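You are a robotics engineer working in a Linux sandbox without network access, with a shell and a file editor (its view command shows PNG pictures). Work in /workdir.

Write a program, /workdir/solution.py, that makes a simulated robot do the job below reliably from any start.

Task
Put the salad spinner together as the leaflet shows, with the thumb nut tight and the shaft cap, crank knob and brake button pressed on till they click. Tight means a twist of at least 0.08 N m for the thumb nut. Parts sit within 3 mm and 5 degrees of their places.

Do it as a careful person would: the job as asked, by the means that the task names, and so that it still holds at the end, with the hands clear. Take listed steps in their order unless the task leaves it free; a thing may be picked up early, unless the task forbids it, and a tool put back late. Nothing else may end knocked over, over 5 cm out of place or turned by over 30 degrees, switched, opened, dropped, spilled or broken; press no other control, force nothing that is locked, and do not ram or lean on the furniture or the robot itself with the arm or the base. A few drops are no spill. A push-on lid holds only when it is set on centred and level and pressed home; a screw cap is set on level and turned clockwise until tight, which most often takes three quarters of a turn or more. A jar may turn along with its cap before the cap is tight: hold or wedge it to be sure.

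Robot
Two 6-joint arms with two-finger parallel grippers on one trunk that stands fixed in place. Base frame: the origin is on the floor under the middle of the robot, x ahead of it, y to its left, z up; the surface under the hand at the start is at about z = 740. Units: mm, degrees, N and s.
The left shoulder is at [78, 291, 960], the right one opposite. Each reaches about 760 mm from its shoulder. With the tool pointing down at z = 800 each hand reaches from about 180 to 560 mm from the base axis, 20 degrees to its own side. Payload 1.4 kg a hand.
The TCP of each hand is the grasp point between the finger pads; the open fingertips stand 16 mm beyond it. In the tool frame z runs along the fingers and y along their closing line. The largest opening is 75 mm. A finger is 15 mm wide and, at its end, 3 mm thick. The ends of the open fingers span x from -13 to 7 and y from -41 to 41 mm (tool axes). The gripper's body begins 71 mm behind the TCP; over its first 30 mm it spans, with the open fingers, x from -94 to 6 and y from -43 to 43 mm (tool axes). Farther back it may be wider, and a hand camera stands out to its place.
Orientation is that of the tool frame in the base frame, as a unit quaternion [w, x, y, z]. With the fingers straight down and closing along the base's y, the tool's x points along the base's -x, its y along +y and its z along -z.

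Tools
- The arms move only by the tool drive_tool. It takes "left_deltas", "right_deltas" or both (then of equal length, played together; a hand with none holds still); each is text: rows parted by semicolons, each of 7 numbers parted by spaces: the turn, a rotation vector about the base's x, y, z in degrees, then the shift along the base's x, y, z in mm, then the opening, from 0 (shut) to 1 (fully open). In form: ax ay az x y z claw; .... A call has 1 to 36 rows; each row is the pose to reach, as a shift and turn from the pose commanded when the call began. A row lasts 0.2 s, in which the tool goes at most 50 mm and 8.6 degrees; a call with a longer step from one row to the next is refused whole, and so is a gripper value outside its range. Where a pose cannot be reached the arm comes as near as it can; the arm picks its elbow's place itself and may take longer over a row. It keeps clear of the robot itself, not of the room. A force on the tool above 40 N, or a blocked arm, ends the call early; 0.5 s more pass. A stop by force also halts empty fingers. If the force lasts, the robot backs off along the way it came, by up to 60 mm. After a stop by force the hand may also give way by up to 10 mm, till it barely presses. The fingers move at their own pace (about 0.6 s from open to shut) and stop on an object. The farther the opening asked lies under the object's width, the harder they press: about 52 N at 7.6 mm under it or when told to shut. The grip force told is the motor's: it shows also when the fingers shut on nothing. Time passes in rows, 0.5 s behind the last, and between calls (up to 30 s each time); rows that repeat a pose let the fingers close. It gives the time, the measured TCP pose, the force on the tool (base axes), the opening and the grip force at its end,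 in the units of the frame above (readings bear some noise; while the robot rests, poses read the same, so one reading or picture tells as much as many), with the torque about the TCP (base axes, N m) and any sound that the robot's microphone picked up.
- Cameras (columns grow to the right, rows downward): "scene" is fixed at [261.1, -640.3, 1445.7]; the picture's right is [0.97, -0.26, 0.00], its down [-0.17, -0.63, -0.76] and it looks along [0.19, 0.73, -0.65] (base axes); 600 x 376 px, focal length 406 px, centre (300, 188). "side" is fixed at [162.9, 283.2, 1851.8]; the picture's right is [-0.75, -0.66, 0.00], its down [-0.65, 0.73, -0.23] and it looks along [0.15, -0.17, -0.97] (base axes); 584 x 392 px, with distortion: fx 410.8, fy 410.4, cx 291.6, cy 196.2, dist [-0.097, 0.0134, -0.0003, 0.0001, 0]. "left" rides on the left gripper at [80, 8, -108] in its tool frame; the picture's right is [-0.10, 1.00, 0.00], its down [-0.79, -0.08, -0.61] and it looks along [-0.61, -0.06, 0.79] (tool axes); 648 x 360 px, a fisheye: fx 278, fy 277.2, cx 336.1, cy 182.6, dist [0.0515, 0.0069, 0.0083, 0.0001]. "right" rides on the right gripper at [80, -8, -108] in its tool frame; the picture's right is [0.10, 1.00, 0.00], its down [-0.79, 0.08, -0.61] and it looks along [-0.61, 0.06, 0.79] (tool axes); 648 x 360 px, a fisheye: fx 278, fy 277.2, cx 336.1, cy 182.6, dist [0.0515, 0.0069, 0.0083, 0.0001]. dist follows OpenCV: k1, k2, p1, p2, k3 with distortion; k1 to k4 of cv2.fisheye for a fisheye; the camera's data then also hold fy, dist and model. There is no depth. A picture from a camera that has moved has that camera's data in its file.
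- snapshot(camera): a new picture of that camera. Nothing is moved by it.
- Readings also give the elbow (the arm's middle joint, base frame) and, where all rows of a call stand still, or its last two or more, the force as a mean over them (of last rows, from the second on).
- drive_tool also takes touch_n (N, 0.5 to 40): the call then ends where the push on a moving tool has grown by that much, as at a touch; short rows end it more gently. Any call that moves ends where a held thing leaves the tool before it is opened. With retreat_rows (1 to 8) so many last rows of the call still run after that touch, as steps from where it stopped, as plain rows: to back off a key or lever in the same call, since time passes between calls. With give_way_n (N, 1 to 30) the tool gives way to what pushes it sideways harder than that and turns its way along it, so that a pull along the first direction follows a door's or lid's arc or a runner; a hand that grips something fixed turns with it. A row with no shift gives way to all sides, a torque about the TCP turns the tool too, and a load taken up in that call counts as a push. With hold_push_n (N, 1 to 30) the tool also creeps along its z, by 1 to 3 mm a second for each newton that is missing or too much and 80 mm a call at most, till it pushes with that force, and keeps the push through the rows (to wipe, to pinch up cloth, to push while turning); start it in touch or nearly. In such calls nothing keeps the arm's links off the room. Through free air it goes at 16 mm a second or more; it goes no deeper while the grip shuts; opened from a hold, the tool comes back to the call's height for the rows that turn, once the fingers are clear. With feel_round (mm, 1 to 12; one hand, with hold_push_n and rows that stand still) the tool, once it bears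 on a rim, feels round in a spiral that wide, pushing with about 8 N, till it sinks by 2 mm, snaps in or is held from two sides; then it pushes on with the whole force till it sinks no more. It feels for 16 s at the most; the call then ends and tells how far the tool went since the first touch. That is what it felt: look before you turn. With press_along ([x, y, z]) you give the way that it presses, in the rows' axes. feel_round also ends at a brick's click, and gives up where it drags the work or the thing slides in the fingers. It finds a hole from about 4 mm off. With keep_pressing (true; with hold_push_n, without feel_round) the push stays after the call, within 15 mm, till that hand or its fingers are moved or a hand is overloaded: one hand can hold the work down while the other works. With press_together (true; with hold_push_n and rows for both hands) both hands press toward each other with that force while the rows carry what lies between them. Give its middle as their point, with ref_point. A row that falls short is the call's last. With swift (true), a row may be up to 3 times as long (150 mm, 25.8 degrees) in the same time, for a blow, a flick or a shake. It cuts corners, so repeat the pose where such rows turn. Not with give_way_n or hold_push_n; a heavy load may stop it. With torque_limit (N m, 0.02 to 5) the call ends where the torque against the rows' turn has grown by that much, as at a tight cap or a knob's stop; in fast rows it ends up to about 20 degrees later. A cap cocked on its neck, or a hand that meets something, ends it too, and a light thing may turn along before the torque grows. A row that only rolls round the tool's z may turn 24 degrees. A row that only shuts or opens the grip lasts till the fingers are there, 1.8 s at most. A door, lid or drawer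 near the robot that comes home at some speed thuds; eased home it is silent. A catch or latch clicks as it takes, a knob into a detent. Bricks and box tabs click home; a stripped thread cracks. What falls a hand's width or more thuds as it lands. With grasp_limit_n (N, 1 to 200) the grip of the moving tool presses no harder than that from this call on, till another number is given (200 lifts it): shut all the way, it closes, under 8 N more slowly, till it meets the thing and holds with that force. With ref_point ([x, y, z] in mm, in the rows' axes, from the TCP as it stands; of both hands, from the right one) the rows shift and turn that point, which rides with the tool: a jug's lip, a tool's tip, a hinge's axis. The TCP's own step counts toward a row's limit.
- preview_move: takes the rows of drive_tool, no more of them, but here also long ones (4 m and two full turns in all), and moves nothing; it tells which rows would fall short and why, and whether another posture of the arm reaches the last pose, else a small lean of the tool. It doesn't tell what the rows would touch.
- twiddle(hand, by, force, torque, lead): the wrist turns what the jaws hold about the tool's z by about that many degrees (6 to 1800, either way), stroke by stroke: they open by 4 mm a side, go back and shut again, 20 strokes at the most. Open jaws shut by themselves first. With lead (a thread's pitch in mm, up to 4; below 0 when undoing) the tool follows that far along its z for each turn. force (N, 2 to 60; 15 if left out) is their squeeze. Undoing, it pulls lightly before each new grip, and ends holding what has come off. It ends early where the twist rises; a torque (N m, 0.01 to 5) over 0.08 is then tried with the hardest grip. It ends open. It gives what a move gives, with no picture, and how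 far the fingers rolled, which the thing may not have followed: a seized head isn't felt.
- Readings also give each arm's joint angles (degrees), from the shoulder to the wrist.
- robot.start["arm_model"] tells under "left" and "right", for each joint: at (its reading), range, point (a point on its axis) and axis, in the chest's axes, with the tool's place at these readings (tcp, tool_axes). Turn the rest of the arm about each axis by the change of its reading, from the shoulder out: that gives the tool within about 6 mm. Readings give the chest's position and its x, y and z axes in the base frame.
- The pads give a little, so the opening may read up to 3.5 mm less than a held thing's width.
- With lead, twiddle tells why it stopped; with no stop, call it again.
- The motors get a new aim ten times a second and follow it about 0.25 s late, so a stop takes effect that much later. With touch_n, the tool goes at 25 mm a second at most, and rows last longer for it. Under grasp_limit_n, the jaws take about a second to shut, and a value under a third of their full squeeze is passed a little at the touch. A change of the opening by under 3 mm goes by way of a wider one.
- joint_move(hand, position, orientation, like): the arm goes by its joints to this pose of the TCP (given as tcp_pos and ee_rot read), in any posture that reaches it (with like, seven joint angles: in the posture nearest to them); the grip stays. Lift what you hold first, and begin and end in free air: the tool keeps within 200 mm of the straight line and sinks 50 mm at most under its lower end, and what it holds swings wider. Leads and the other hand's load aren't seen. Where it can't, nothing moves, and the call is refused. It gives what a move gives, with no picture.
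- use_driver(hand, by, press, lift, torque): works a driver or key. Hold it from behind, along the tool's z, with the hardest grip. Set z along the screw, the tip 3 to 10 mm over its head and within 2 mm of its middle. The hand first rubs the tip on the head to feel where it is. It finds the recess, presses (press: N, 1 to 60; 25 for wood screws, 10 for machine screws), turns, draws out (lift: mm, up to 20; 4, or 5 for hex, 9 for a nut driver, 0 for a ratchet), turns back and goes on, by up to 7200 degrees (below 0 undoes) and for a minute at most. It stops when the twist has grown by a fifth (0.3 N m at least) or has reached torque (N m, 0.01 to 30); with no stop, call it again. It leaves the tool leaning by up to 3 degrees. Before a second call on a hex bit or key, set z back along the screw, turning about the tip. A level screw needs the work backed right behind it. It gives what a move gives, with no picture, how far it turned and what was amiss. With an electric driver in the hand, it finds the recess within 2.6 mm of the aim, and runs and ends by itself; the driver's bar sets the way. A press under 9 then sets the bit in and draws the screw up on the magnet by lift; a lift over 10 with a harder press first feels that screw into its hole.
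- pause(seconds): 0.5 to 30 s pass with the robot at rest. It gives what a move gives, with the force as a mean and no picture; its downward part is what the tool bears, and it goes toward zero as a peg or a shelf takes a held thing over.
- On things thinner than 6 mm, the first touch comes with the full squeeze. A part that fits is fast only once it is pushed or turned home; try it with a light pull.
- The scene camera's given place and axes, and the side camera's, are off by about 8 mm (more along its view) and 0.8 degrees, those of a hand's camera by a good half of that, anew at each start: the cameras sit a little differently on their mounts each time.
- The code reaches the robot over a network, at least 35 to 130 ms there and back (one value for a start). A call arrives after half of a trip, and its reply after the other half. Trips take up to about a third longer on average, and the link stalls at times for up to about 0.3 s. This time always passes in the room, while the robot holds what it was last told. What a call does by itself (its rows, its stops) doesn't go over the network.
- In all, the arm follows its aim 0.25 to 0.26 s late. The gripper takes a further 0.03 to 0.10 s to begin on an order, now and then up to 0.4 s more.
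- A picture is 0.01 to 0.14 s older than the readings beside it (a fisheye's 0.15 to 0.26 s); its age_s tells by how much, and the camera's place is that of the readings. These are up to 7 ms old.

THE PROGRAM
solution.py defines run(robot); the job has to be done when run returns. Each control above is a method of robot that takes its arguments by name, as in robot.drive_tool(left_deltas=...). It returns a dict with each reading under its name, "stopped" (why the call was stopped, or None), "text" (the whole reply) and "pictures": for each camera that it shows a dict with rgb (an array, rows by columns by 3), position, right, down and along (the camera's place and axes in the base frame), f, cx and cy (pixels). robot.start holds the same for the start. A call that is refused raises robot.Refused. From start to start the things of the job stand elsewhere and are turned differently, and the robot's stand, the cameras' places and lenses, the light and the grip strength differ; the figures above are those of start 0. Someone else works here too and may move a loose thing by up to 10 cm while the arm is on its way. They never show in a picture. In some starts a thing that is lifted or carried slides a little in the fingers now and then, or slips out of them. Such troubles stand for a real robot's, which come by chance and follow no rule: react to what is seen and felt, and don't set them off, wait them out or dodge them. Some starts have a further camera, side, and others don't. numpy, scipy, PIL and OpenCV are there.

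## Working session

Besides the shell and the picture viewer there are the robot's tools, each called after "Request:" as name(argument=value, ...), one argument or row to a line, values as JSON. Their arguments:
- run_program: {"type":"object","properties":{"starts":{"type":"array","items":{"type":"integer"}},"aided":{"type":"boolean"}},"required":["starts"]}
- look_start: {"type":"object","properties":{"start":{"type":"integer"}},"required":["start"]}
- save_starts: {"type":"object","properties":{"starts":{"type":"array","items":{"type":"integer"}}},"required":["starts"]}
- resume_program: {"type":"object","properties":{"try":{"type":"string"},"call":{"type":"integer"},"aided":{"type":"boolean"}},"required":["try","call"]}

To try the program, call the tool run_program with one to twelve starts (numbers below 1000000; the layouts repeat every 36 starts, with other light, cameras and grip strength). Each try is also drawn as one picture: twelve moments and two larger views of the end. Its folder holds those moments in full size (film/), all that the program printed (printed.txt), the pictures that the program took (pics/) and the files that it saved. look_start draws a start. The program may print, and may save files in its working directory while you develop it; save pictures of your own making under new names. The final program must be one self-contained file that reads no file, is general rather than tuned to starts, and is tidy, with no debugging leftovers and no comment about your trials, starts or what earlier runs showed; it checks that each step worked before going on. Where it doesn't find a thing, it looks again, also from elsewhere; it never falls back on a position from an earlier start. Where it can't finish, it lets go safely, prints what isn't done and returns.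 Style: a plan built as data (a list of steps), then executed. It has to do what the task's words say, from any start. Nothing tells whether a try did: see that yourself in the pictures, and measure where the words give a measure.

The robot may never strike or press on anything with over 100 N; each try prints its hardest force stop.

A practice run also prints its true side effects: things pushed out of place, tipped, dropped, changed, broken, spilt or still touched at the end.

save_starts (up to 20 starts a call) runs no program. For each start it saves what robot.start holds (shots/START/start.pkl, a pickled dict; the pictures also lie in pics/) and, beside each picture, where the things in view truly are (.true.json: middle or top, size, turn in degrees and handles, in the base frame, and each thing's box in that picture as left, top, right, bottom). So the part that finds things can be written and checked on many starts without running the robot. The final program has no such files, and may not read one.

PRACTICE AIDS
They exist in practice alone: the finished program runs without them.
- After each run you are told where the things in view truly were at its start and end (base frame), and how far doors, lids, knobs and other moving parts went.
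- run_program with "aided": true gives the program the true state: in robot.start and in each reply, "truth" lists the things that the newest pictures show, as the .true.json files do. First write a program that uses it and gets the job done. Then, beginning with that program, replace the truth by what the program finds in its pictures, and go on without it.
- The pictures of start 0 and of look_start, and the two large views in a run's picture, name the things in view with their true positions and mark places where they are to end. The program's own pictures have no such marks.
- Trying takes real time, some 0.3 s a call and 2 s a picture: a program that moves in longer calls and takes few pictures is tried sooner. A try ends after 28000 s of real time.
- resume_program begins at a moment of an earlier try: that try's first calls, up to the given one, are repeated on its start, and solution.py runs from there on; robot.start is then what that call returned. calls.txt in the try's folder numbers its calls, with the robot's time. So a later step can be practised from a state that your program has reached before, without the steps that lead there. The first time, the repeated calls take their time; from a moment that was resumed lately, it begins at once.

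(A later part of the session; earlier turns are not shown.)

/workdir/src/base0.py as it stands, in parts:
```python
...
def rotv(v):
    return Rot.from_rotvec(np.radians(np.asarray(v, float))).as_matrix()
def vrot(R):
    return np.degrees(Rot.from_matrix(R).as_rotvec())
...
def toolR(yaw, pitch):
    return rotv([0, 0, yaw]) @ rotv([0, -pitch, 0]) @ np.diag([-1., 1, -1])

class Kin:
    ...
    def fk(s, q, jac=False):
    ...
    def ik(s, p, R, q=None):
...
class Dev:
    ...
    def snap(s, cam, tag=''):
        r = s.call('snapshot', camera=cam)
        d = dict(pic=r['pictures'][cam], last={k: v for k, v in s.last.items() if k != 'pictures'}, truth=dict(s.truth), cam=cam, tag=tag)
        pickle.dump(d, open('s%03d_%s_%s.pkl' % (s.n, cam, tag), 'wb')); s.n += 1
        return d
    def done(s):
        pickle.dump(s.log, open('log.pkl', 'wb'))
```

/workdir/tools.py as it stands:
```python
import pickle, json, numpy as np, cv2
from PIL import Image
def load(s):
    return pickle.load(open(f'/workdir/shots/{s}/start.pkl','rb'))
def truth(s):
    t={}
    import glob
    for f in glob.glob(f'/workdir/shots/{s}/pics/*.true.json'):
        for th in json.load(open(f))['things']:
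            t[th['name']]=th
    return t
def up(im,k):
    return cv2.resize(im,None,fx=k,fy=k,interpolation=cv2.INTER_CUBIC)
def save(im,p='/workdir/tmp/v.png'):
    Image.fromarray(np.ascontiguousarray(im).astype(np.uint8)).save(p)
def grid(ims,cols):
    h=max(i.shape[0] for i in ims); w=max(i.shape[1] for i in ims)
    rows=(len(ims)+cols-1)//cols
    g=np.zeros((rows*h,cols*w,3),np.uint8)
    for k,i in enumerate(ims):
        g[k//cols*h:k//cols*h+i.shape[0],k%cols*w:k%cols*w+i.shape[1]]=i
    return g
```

View /workdir/tmp/v.png

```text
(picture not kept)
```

View /workdir/tmp/v2.png

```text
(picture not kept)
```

```bash
cd /workdir
cat > src/e2.py <<'E'
def jmove(D, K, h, p, R):
    q0 = np.array(D.last[h + '_joint angles'])[[0, 1, 3, 4, 5, 6]]
    q1, e = K.ik(p, R)
    p0, R0 = K.fk(q0)
    for n in range(2, 37):
        P = [K.fk(q0 + (q1 - q0) * (1 - math.cos(math.pi * k / n)) / 2) for k in range(n + 1)]
        if all(np.linalg.norm(a[0] - b[0]) < 46 and np.linalg.norm(vrot(a[1] @ b[1].T)) < 8.2 for a, b in zip(P, P[1:])): break
    rows = [np.r_[vrot(b @ R0.T), a - p0, 1] for a, b in P[1:]]
    return D.rows(h, rows + rows[-1:] * min(2, 36 - n))

def run(robot):
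    D = Dev(robot)
    chest = np.array(robot.start['chest position'])
    K = {h: Kin(robot.start['arm_model'][h], chest) for h in ('left', 'right')}
    pickle.dump({k: v for k, v in robot.start.items()}, open('start.pkl', 'wb'))
    B = np.array(D.truth['spinner bowl']['centre'])
    rng = np.random.default_rng(1)
    park = {'left': (np.array([200, 520, 1000.]), toolR(50, 0)), 'right': (np.array([200, -520, 1000.]), toolR(-50, 0))}
    jmove(D, K['right'], 'right', *park['right'])
    for h, sg in (('left', 1), ('right', -1)):
        n = 0
        while n < 30:
            p = np.array([rng.uniform(260, B[0] + 40), sg * rng.uniform(-60, 480), rng.uniform(900, 1000)])
            yaw = math.degrees(math.atan2(p[1] - sg * 300, p[0] - 60)) + rng.uniform(-90, 90)
            R = toolR(yaw, rng.uniform(-25, 35)) @ rotv([rng.uniform(-15, 15), 0, 0])
            q, e = K[h].ik(p, R)
            if e > .5 or q[2] < 32 or np.any(np.minimum(q - K[h].rng[:, 0], K[h].rng[:, 1] - q) < 5): continue
            c = p + R @ [80, 0, -108]; a = R @ [-.61, 0, .79]; g = c + a * (752 - c[2]) / a[2]
            if a[2] > -.45 or abs(g[0] - B[0] + 20) > 200 or abs(g[1] - B[1]) > 330: continue
            r = jmove(D, K[h], h, p, R)
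            print(h, n, np.round(np.array(r[h + '_tcp_pos']) - p, 1), np.round(np.array(r[h + '_joint angles'])[[0, 1, 3, 4, 5, 6]] - q, 1), r['stopped'])
            D.snap(h, 'cal'); n += 1
        jmove(D, K[h], h, *park[h])
    D.done()
E
cat src/base0.py src/e2.py > solution.py
```

```text
(no output)
```

Request:
run_program(
  starts=[0,1,18],
  aided=true,
)

```text
start 0: the program ran to its end; ended at 235 s after 123 calls; force stops 0; side effects: none; picture: runs/005_start0/film.png
truly, at the start (base frame, mm): spinner basket middle [507.0, 367.0, 790.0], turned -90.0 degrees; drive disc middle [327.0, 518.0, 773.0], turned -177.0 degrees; spinner lid middle [482.0, -200.0, 773.0], turned -83.0 degrees; small gear middle [296.0, 314.0, 758.0], turned 37.0 degrees; crank wheel middle [285.0, 71.0, 764.0], turned 42.0 degrees; shaft cap middle [381.0, -3.0, 760.0], turned 55.0 degrees; thumb nut middle [287.0, -163.0, 760.0], turned 10.0 degrees; crank knob middle [477.0, -69.0, 768.0], turned 129.0 degrees; brake button middle [526.0, -7.0, 759.0], turned -41.0 degrees; spinner bowl middle [492.0, 162.0, 799.0], turned -90.0 degrees; spinner board middle [447.0, 162.0, 759.0], turned -90.0 degrees
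truly, at the end (base frame, mm): spinner basket middle [507.0, 367.0, 790.0], turned -90.0 degrees; drive disc middle [327.0, 518.0, 773.0], turned -177.0 degrees; spinner lid middle [482.0, -200.0, 773.0], turned -83.0 degrees; small gear middle [296.0, 314.0, 758.0], turned 37.0 degrees; crank wheel middle [285.0, 71.0, 764.0], turned 42.0 degrees; shaft cap middle [381.0, -3.0, 760.0], turned 55.0 degrees; thumb nut middle [287.0, -163.0, 760.0], turned 10.0 degrees; crank knob middle [477.0, -69.0, 768.0], turned 129.0 degrees; brake button middle [526.0, -7.0, 759.0], turned -41.0 degrees; green napkin middle [400.0, 833.0, 760.0], its own corners [[421.0, 818.0, 740.0], [383.0, 712.0, 741.0], [446.0, 793.0, 751.0], [382.0, 977.0, 741.0]], 18% lying open
2  0.3 -0. ] None
left 20 [-0.1 -0.6  0.2] [-0.  -0.1  0.1 -0.1 -0.4 -0.1] None
left 21 [-0.5  1.2 -1.6] [-0.1  0.4 -0.1  0.2  0.2 -0.1] None
left 22 [1.  0.4 0.1] [-0.3  0.7 -0.9  0.6 -0.3  0.6] None
left 23 [-0.2 -1.2  3. ] [ 0.1 -0.4 -0.3  0.3 -0.2 -0.5] None
left 24 [-1.3  1.  -1.4] [-0.1  0.4 -0.   0.3 -0.2 -0.1] None
left 25 [-0.  -0.8  1.3] [ 0.1 -0.2 -0.   0.1  0.   0.6] None
left 26 [1.6 2.3 0. ] [-0.5 -0.6  0.7 -0.7 -0.2 -0.7] None
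left 27 [-1.5 -1.8 -1.6] [ 0.3  0.7 -0.3  0.1 -0.3 -0.1] None
left 28 [-0.1  1.4 -2. ] [-0.1  0.3 -0.   0.2  0.1  0.5] None
left 29 [ 0.7 -2.1  1.1] [ 0.2  0.  -0.2 -0.1 -0.4 -0.3] None
right 0 [-1.7 -0.3  1.6] [-0.2 -0.1 -0.3  0.6 -0.2  0.1] None
right 1 [ 1.4  0.9 -1.9] [-0.1  0.6 -0.1 -0.4 -0.4 -0.4] None
right 2 [-0.5 -0.3  0. ] [ 0.  -0.6  0.7 -0.7  0.2  0.3] None
right 3 [-0.4 -1.3 -0.3] [-0.5 -0.3  0.3 -0.1 -0.6 -0.6] None
right 4 [ 0.4 -0.9 -1.3] [-0.3 -0.2  0.4 -0.4 -0.2 -0.1] None
right 5 [1.5 0.7 2. ] [ 0.1  0.4 -0.7  0.3  0.1 -0.1] None
right 6 [-1.2 -0.4  1.4] [ 0.2 -0.7  0.8 -0.4  0.2  0.1] None
right 7 [ 0.6  3.3 -4.7] [ 0.5  0.4  0.5 -0.8  0.1  0.6] None
right 8 [ 1.  -2.3  0.7] [-0.3  0.2 -0.5  0.5  0.3 -0.2] None
right 9 [-1.6  1.3  2.5] [ 0.3 -0.3 -0.3  0.7 -0.  -0.2] None
right 10 [-0.  -2.1 -0.6] [-0.5 -0.6  0.9 -0.7 -0.6  0.2] None
right 11 [0.2 2.  0.8] [ 0.7  0.2 -0.5  0.2  0.4  0. ] None
right 12 [-2.4 -0.2  0.3] [-0.  -0.8  1.1 -0.7 -0.2 -0. ] None
right 13 [ 2.8 -2.6  0.1] [-0.4  0.3 -0.7  0.3  0.1  0.1] None
right 14 [-0.   1.1 -2.6] [ 0.1  0.5 -0.  -0.3  0.  -0.3] None
right 15 [-1.9 -0.4  0.4] [ 0.1 -0.   0.   0.4  0.1  0. ] None
right 16 [ 1.9 -0.1  1.4] [-0.3  0.1 -0.3  0.  -0.1 -0.2] None
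right 17 [-2.6 -0.1 -1.1] [ 0.4 -0.7  1.  -0.6  0.2  0.1] None
right 18 [2.5 0.5 3.2] [-0.2  0.3 -1.1  0.7  0.3 -0.1] None
right 19 [-2.   1.2 -1. ] [ 0.3 -0.2  0.5 -0.2  0.3  0.7] None
right 20 [ 1.1  0.4 -1.4] [-0.2  0.2 -0.3 -0.1 -0.3 -0.1] None
right 21 [ 0.5 -0.2 -0.3] [ 0.2  0.5 -0.4  0.4  0.3 -0.6] None
right 22 [ 1.2 -1.1  2.1] [-0.4  0.1 -0.6  0.4 -0.4  0.4] None
right 23 [-1.3  1.3  0.2] [ 0.2 -0.5  0.7 -0.3 -0.2 -0.3] None
right 24 [-1.6 -0.4  0.5] [-0.1 -0.5  0.6 -0.2 -0.1  0.5] None
right 25 [ 0.3 -0.5 -5.4] [ 0.   0.7  0.1 -0.1  0.2 -0.6] None
right 26 [0.2 2.4 1.2] [ 0.1  0.2 -0.7  0.5 -0.4  0.1] None
right 27 [-0.2 -2.1  3.2] [-0.2 -0.1 -0.6  0.7  0.2 -0.2] None
right 28 [ 0.2  0.7 -1.9] [ 0.1  0.3  0.1 -0.3  0.1  0.2] None
right 29 [-0.   0.3  0.8] [ 0.2  0.  -0.2  0.2  0.2  0.1] None

start 1: the program ran to its end; ended at 223 s after 123 calls; force stops 0; side effects: none; picture: runs/005_start1/film.png
truly, at the start (base frame, mm): spinner basket middle [565.0, 388.0, 790.0], turned 97.0 degrees; drive disc middle [374.0, 546.0, 769.0], turned -173.0 degrees; spinner lid middle [410.0, -338.0, 770.0], turned 44.0 degrees; small gear middle [333.0, 258.0, 758.0], turned -18.0 degrees; crank wheel middle [392.0, 30.0, 764.0], turned -84.0 degrees; shaft cap middle [539.0, -77.0, 760.0], turned 126.0 degrees; thumb nut middle [467.0, -155.0, 760.0], turned -2.0 degrees; crank knob middle [409.0, -111.0, 768.0], turned -178.0 degrees; brake button middle [578.0, -21.0, 759.0], turned -52.0 degrees; spinner board middle [497.0, 112.0, 759.0], turned -90.0 degrees; spinner bowl middle [542.0, 112.0, 799.0], turned -90.0 degrees
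truly, at the end (base frame, mm): spinner basket middle [565.0, 388.0, 790.0], turned 97.0 degrees; drive disc middle [374.0, 546.0, 769.0], turned -173.0 degrees; spinner lid middle [410.0, -338.0, 770.0], turned 44.0 degrees; small gear middle [333.0, 258.0, 758.0], turned -18.0 degrees; crank wheel middle [392.0, 30.0, 764.0], turned -84.0 degrees; shaft cap middle [539.0, -77.0, 760.0], turned 126.0 degrees; thumb nut middle [467.0, -155.0, 760.0], turned -2.0 degrees; crank knob middle [409.0, -111.0, 768.0], turned -178.0 degrees; brake button middle [578.0, -21.0, 759.0], turned -52.0 degrees; green napkin middle [450.0, 783.0, 760.0], its own corners [[471.0, 768.0, 740.0], [433.0, 662.0, 741.0], [496.0, 743.0, 751.0], [432.0, 926.0, 741.0]], 18% lying open
.5] None
left 20 [ 1.3 -0.4  3.3] [-0.2 -0.5 -0.3  0.  -0.3 -0.7] None
left 21 [-0.5 -1.8 -2.3] [ 0.1  0.5 -0.  -0.2 -0.4  0.1] None
left 22 [-1.3 -1.   1.1] [ 0.2 -0.4  0.3 -0.   0.4  0.5] None
left 23 [ 0.9  2.  -1. ] [-0.6 -0.7  1.2 -0.9 -0.5 -0.4] None
left 24 [-0.9 -2.2 -1.6] [ 0.4  0.7 -0.4  0.2 -0.  -0. ] None
left 25 [-0.3  0.7 -0.7] [-0.   0.1 -0.1  0.2  0.2  0.1] None
left 26 [ 0.1 -0.3  0.1] [-0.1 -0.3  0.2 -0.3 -0.3 -0.5] None
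left 27 [-0.2 -1.   0.9] [ 0.4 -0.1 -0.1  0.   0.8  1.1] None
left 28 [0.4 0.4 0. ] [-0.3  0.4 -0.4  0.4 -0.5 -0.7] None
left 29 [-1.6 -0.  -0. ] [-0.1 -0.7  0.8 -0.4 -0.3 -0. ] None
right 0 [-1.9 -1.9 -0.1] [-0.3 -0.3  0.6  0.  -0.3 -0.3] None
right 1 [ 0.4  2.5 -1.5] [ 0.4  0.8 -0.2 -0.3 -0.1  0.7] None
right 2 [-4.   0.   1.3] [ 0.3 -1.3  1.3 -0.4  0.3  0.2] None
right 3 [ 3.4  0.1 -0.4] [-0.2  0.9 -0.8  0.  -0.5 -0.3] None
right 4 [-0.1 -2.2  0.8] [-0.4 -0.5  0.5 -0.5 -0.3  0.2] None
right 5 [ 0.4  0.1 -0.6] [ 0.   0.9 -1.   0.9 -0.  -0.4] None
right 6 [-1.7  0.7 -0.4] [ 0.1 -0.7  1.  -0.7 -0.1  0.4] None
right 7 [2.5 0.5 1.5] [-0.1  0.  -0.4 -0.1  0.1 -0.4] None
right 8 [-1.3 -2.  -3.5] [ 0.2  0.3  0.3 -0.1  0.7  0.3] None
right 9 [0.  0.8 2.8] [ 0.  -0.  -0.6  0.4 -0.1 -0.2] None
right 10 [-1.  -0.1 -0.6] [ 0.3 -0.2  0.4 -0.3  0.4 -0.2] None
right 11 [ 0.8 -0.4  2.7] [-0.1 -0.  -0.6  0.4 -0.1  0. ] None
right 12 [-0.1 -1.6 -3.6] [-0.1  0.1  0.8 -0.8  0.3  0.5] None
right 13 [-0.3 -0.9  3. ] [ 0.  -0.6  0.2 -0.1  0.2 -0.3] None
right 14 [-0.4  0.9 -1. ] [ 0.4 -0.   0.2 -0.2  0.6  0.2] None
right 15 [-0.8  0.3 -2.1] [ 0.1  0.2  0.3 -0.2 -0.3  0.2] None
right 16 [ 2.  -2.9  1.4] [-0.3  0.2 -0.4  0.3  0.5 -0.3] None
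right 17 [-0.3 -1.5  1.5] [-0.2 -0.6  0.5 -0.3 -0.3  0.2] None
right 18 [-0.5  1.8 -2.2] [ 0.2  0.7 -0.4  0.4 -0.4 -0.1] None
right 19 [-1.   1.3  2.6] [ 0.3  0.2 -0.9  0.6  0.5  0.4] None
right 20 [ 0.4  0.4 -3.7] [-0.1  0.7 -0.2 -0.1 -0.4  0.3] None
right 21 [ 3.3 -2.5  1.5] [-0.5  0.2 -0.6  0.3  0.2 -0.9] None
right 22 [-2.4  1.3  1.9] [ 0.8 -0.5 -0.1  0.6  0.5  0.7] None
right 23 [-1.  -2.8  1.3] [-0.1 -0.9  1.1 -0.3  0.1  0.2] None
right 24 [ 1.2  0.9 -2.6] [ 0.3  0.4  0.2 -0.5  0.2  0.4] None
right 25 [-0.4 -2.   2.6] [-0.2 -0.7  0.4 -0.1  0.2 -0.2] None
right 26 [-0.   1.8 -4.8] [ 0.2  0.5  0.2 -0.4 -0.   0.6] None
right 27 [-0.7  0.8  1.6] [ 0.3 -0.2 -0.2  0.3  0.1  0.2] None
right 28 [ 0.6 -2.6  1.3] [-0.2 -0.8  1.1 -0.7  0.  -0.5] None
right 29 [-2.5  0.5 -3.2] [ 0.5  0.2  0.4 -0.2  0.4  0.3] None

start 18: the program ran to its end; ended at 224 s after 123 calls; force stops 0; side effects: none; picture: runs/005_start18/film.png
truly, at the start (base frame, mm): spinner basket middle [557.0, 367.0, 790.0], turned -90.0 degrees; drive disc middle [437.0, 578.0, 773.0], turned 83.0 degrees; spinner lid middle [537.0, -73.0, 773.0], turned -90.0 degrees; small gear middle [434.0, 321.0, 758.0], turned -80.0 degrees; crank wheel middle [364.0, -122.0, 764.0], turned 6.0 degrees; shaft cap middle [334.0, 296.0, 760.0], turned 35.0 degrees; thumb nut middle [479.0, -220.0, 760.0], turned 78.0 degrees; crank knob middle [371.0, 38.0, 768.0], turned -10.0 degrees; brake button middle [342.0, 405.0, 759.0], turned 54.0 degrees; spinner bowl middle [542.0, 162.0, 799.0], turned -90.0 degrees; spinner board middle [497.0, 162.0, 759.0], turned -90.0 degrees
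truly, at the end (base frame, mm): spinner basket middle [557.0, 367.0, 790.0], turned -90.0 degrees; drive disc middle [437.0, 578.0, 773.0], turned 83.0 degrees; spinner lid middle [537.0, -73.0, 773.0], turned -90.0 degrees; small gear middle [434.0, 321.0, 758.0], turned -80.0 degrees; crank wheel middle [364.0, -122.0, 764.0], turned 6.0 degrees; shaft cap middle [334.0, 296.0, 760.0], turned 35.0 degrees; thumb nut middle [479.0, -220.0, 760.0], turned 78.0 degrees; crank knob middle [371.0, 38.0, 768.0], turned -10.0 degrees; brake button middle [342.0, 405.0, 759.0], turned 54.0 degrees
left 20 [ 0.1 -0.9 -1.7] [ 0.1  0.   0.3 -0.3 -0.   0.1] None
left 21 [ 0.7  2.3 -1.7] [-0.3  0.8 -0.8  1.   0.   0.3] None
left 22 [ 1.1 -1.4  3.8] [ 0.1 -0.9  0.1 -0.4 -0.2 -0.3] None
left 23 [-0.  -0.6 -1.9] [-0.2  0.5 -0.1  0.  -0.7 -0.7] None
left 24 [-0.6 -0.9  0.9] [ 0.  -0.4  0.4 -0.2  0.   0.4] None
left 25 [ 1.4  1.5 -0.2] [-0.3 -0.4  0.6 -0.4  0.1 -0.3] None
left 26 [-0.4 -2.3 -1.1] [ 0.2  0.3 -0.1 -0.1 -0.2  0.1] None
left 27 [-0.5  0.8 -0.3] [-0.1  0.2 -0.1  0.4 -0.   0. ] None
left 28 [ 0.4 -0.9  1.7] [ 0.1 -0.3  0.  -0.2 -0.1 -0.3] None
left 29 [-1.5 -0.6  1.1] [ 0.1 -0.  -0.2  0.6  0.1  0.1] None
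right 0 [-1.2 -2.9  2.5] [-0.3  0.3 -1.   0.9  0.  -0.3] None
right 1 [ 0.6  1.8 -2.5] [ 0.3  0.5  0.1 -0.7 -0.   0.1] None
right 2 [-0.1 -0.1  0.6] [ 0.1 -0.5  0.5 -0.5  0.3  0.4] None
right 3 [ 0.4  0.  -0.8] [-0.4  0.2  0.1 -0.1 -0.6 -0.6] None
right 4 [ 0.9 -0.4  1. ] [-0.3 -0.2 -0.  -0.1 -0.1 -0.1] None
right 5 [-1.4  1.4  0.1] [ 0.3 -0.4  0.5 -0.3  0.1  0.2] None
right 6 [ 1.1 -0.3  0.1] [-0.1  0.3 -0.5  0.2 -0.2 -0.2] None
right 7 [-1.1 -1.6  1. ] [-0.3 -0.7  0.8 -0.5 -0.4  0.3] None
right 8 [ 2.  -0.2 -2.6] [-0.1  1.  -0.8  0.5  0.1 -0.7] None
right 9 [-1.2  1.1 -0.2] [ 0.2  0.2 -0.1  0.1 -0.1  0.7] None
right 10 [ 0.4 -1.3  2.5] [-0.2 -0.8  0.5 -0.3 -0.4 -0.8] None
right 11 [ 0.1  1.  -1.1] [ 0.5  0.2  0.  -0.2  0.8  0.6] None
right 12 [ 1.8 -1.8  1.2] [-0.3 -0.3  0.3 -0.3  0.1 -0.5] None
right 13 [-2.3  0.7  0.6] [ 0.3 -0.7  1.2 -0.6  0.3  0.6] None
right 14 [ 1.8 -0.2 -0.8] [-0.3  0.6 -0.4 -0.  -0.3 -0.5] None
right 15 [-1.2 -2.1  1.8] [-0.1 -0.9  1.  -0.5  0.1  0.2] None
right 16 [-0.9  3.2 -0.8] [ 0.2  0.   0.2 -0.3 -0.5 -0.1] None
right 17 [-0.9 -1.1 -2. ] [ 0.   0.   0.4 -0.3  0.4  0.4] None
right 18 [ 1.3 -1.   0.9] [-0.2 -0.1 -0.2 -0.   0.1 -0.3] None
right 19 [-0.5 -0.1  0.2] [ 0.2 -0.   0.   0.1  0.2 -0.4] None
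right 20 [-0.7 -0.6  1.3] [ 0.1 -0.9  1.3 -0.8  0.1  0.3] None
right 21 [-0.1  2.4  1.1] [ 0.3  0.4 -0.9  0.5 -0.1  0.2] None
right 22 [ 1.7 -1.7 -2.7] [ 0.1  0.9 -0.5 -0.2  0.6  0.7] None
right 23 [-0.5 -1.8  0.9] [ 0.1 -1.2  1.9 -1.2  0.3 -0.6] None
right 24 [-0.1  1.5 -0.2] [ 0.5  0.7 -0.8  0.8  0.6  0.3] None
right 25 [ 0.7 -1.6  1.5] [-0.3 -1.   1.4 -1.  -0.2  0.5] None
right 26 [-1.2  1.9 -3.1] [ 0.4  0.9 -0.6  0.4  0.3  0.3] None
right 27 [-0.9 -0.5  3.5] [ 0.3 -0.3 -0.4  0.6  0.6 -0.5] None
right 28 [ 1.  -0.3 -2.1] [-0.1  0.8 -0.4  0.2  0.1  0.4] None
right 29 [ 1.  -0.5  2.5] [ 0.   0.2 -0.7  0.4 -0.1  0.1] None
```

```bash
cd /workdir; ls runs
```

```text
002_start1
004_start0
005_start0
005_start1
005_start18
```

```bash
cd /workdir; cat > src/vis0.py <<'E'
import numpy as np, cv2, math
from base0 import *
class View:
    def __init__(s, pic):
        s.rgb = pic['rgb']; s.img = s.rgb.astype(np.float32)
        R = np.array([pic['right'], pic['down'], pic['along']], float).T
        u, _, vt = np.linalg.svd(R); s.R = u @ vt; s.t = np.array(pic['position'], float)
        s.f = np.array([pic['f'], pic.get('fy', pic['f'])]); s.c = np.array([pic['cx'], pic['cy']]); s.k = np.array(pic['dist'])
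    def pc(s, Q):
        r = np.hypot(Q[..., 0], Q[..., 1]) + 1e-9; th = np.arctan2(r, Q[..., 2]); t2 = th * th; k = s.k
        return Q[..., :2] * (th * (1 + t2 * (k[0] + t2 * (k[1] + t2 * (k[2] + t2 * k[3])))) / r)[..., None] * s.f + s.c
    def project(s, P):
        return s.pc((np.asarray(P, float) - s.t) @ s.R)
    def rayc(s, uv):
        d = (np.asarray(uv, float) - s.c) / s.f; r = np.hypot(d[..., 0], d[..., 1]) + 1e-9; th = r.copy(); k = s.k
        for _ in range(8):
            t2 = th * th; th = th - (th * (1 + t2 * (k[0] + t2 * (k[1] + t2 * (k[2] + t2 * k[3])))) - r) / (1 + t2 * (3 * k[0] + t2 * (5 * k[1] + t2 * (7 * k[2] + 9 * t2 * k[3]))))
        return np.concatenate([d * (np.sin(th) / r)[..., None], np.cos(th)[..., None]], -1)
    def ray(s, uv): return s.rayc(uv) @ s.R.T
    def onplane(s, uv, z):
        d = s.ray(uv); return s.t + d * ((z - s.t[2]) / d[..., 2])[..., None]
def circle(c, r, n=60):
    a = np.arange(n) * 2 * np.pi / n
    return np.array(c, float) + r * np.c_[np.cos(a), np.sin(a), 0 * a], np.c_[-np.sin(a), np.cos(a), 0 * a]
def line(a, b, n):
    a = np.array(a, float); b = np.array(b, float)
    return a + (b - a) * ((np.arange(n) + .5) / n)[:, None], np.tile((b - a) / np.linalg.norm(b - a), (n, 1))
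def sample(img, uv):
    uv = uv.astype(np.float32)
    return cv2.remap(img, uv[..., 0], uv[..., 1], cv2.INTER_LINEAR, borderMode=cv2.BORDER_REPLICATE)
def draw(im, uv, col, k=1):
    for u, v in uv:
        if abs(u) < 5000 and abs(v) < 5000: cv2.circle(im, (int(((u + .5) * k - .5) * 16), int(((v + .5) * k - .5) * 16)), 16, col, -1, cv2.LINE_AA, 4)
E
cat > tmp/ov.py <<'E'
import sys; sys.path.insert(0,'src')
from vis0 import *
from tools import *
import glob
def model(T):
    b=T['spinner board']['centre']; c=lambda n:np.array(T[n]['centre'][:2])
    x0,x1,y0,y1=b[0]-165,b[0]+165,b[1]-430,b[1]+430
    M=[line([x0,y0,752],[x0,y1,752],80),line([x0,y0,752],[x1,y0,752],30),line([x0,y1,752],[x1,y1,752],30),line([x1,y0,778],[x1,y1,778],80)]
    M+=[circle([*c('spinner lid'),763],94),circle([*c('drive disc'),758],79),circle([*c('spinner basket'),828],79.5),circle([*c('spinner bowl'),847],88.5),circle([*c('spinner bowl'),755],70),circle([*c('crank wheel'),760],34,20)]
    for n,r in (('small gear',14),('shaft cap',10),('thumb nut',12),('crank knob',9),('brake button',13)): M.append(circle([*c(n),T[n]['foot_top_z'][1]],r,10))
    return M
if __name__=='__main__':
  F=sorted(glob.glob('runs/005_start0/s0*.pkl')); ims=[]
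  for f in F[0:60:7]:
    d=pickle.load(open(f,'rb')); v=View(d['pic']); im=v.rgb.copy()
    for P,_ in model(d['truth']): draw(im,v.project(P),(0,255,255))
    ims.append(im)
  save(grid(ims,3))
E
python3 tmp/ov.py
```

```text
(no output)
```

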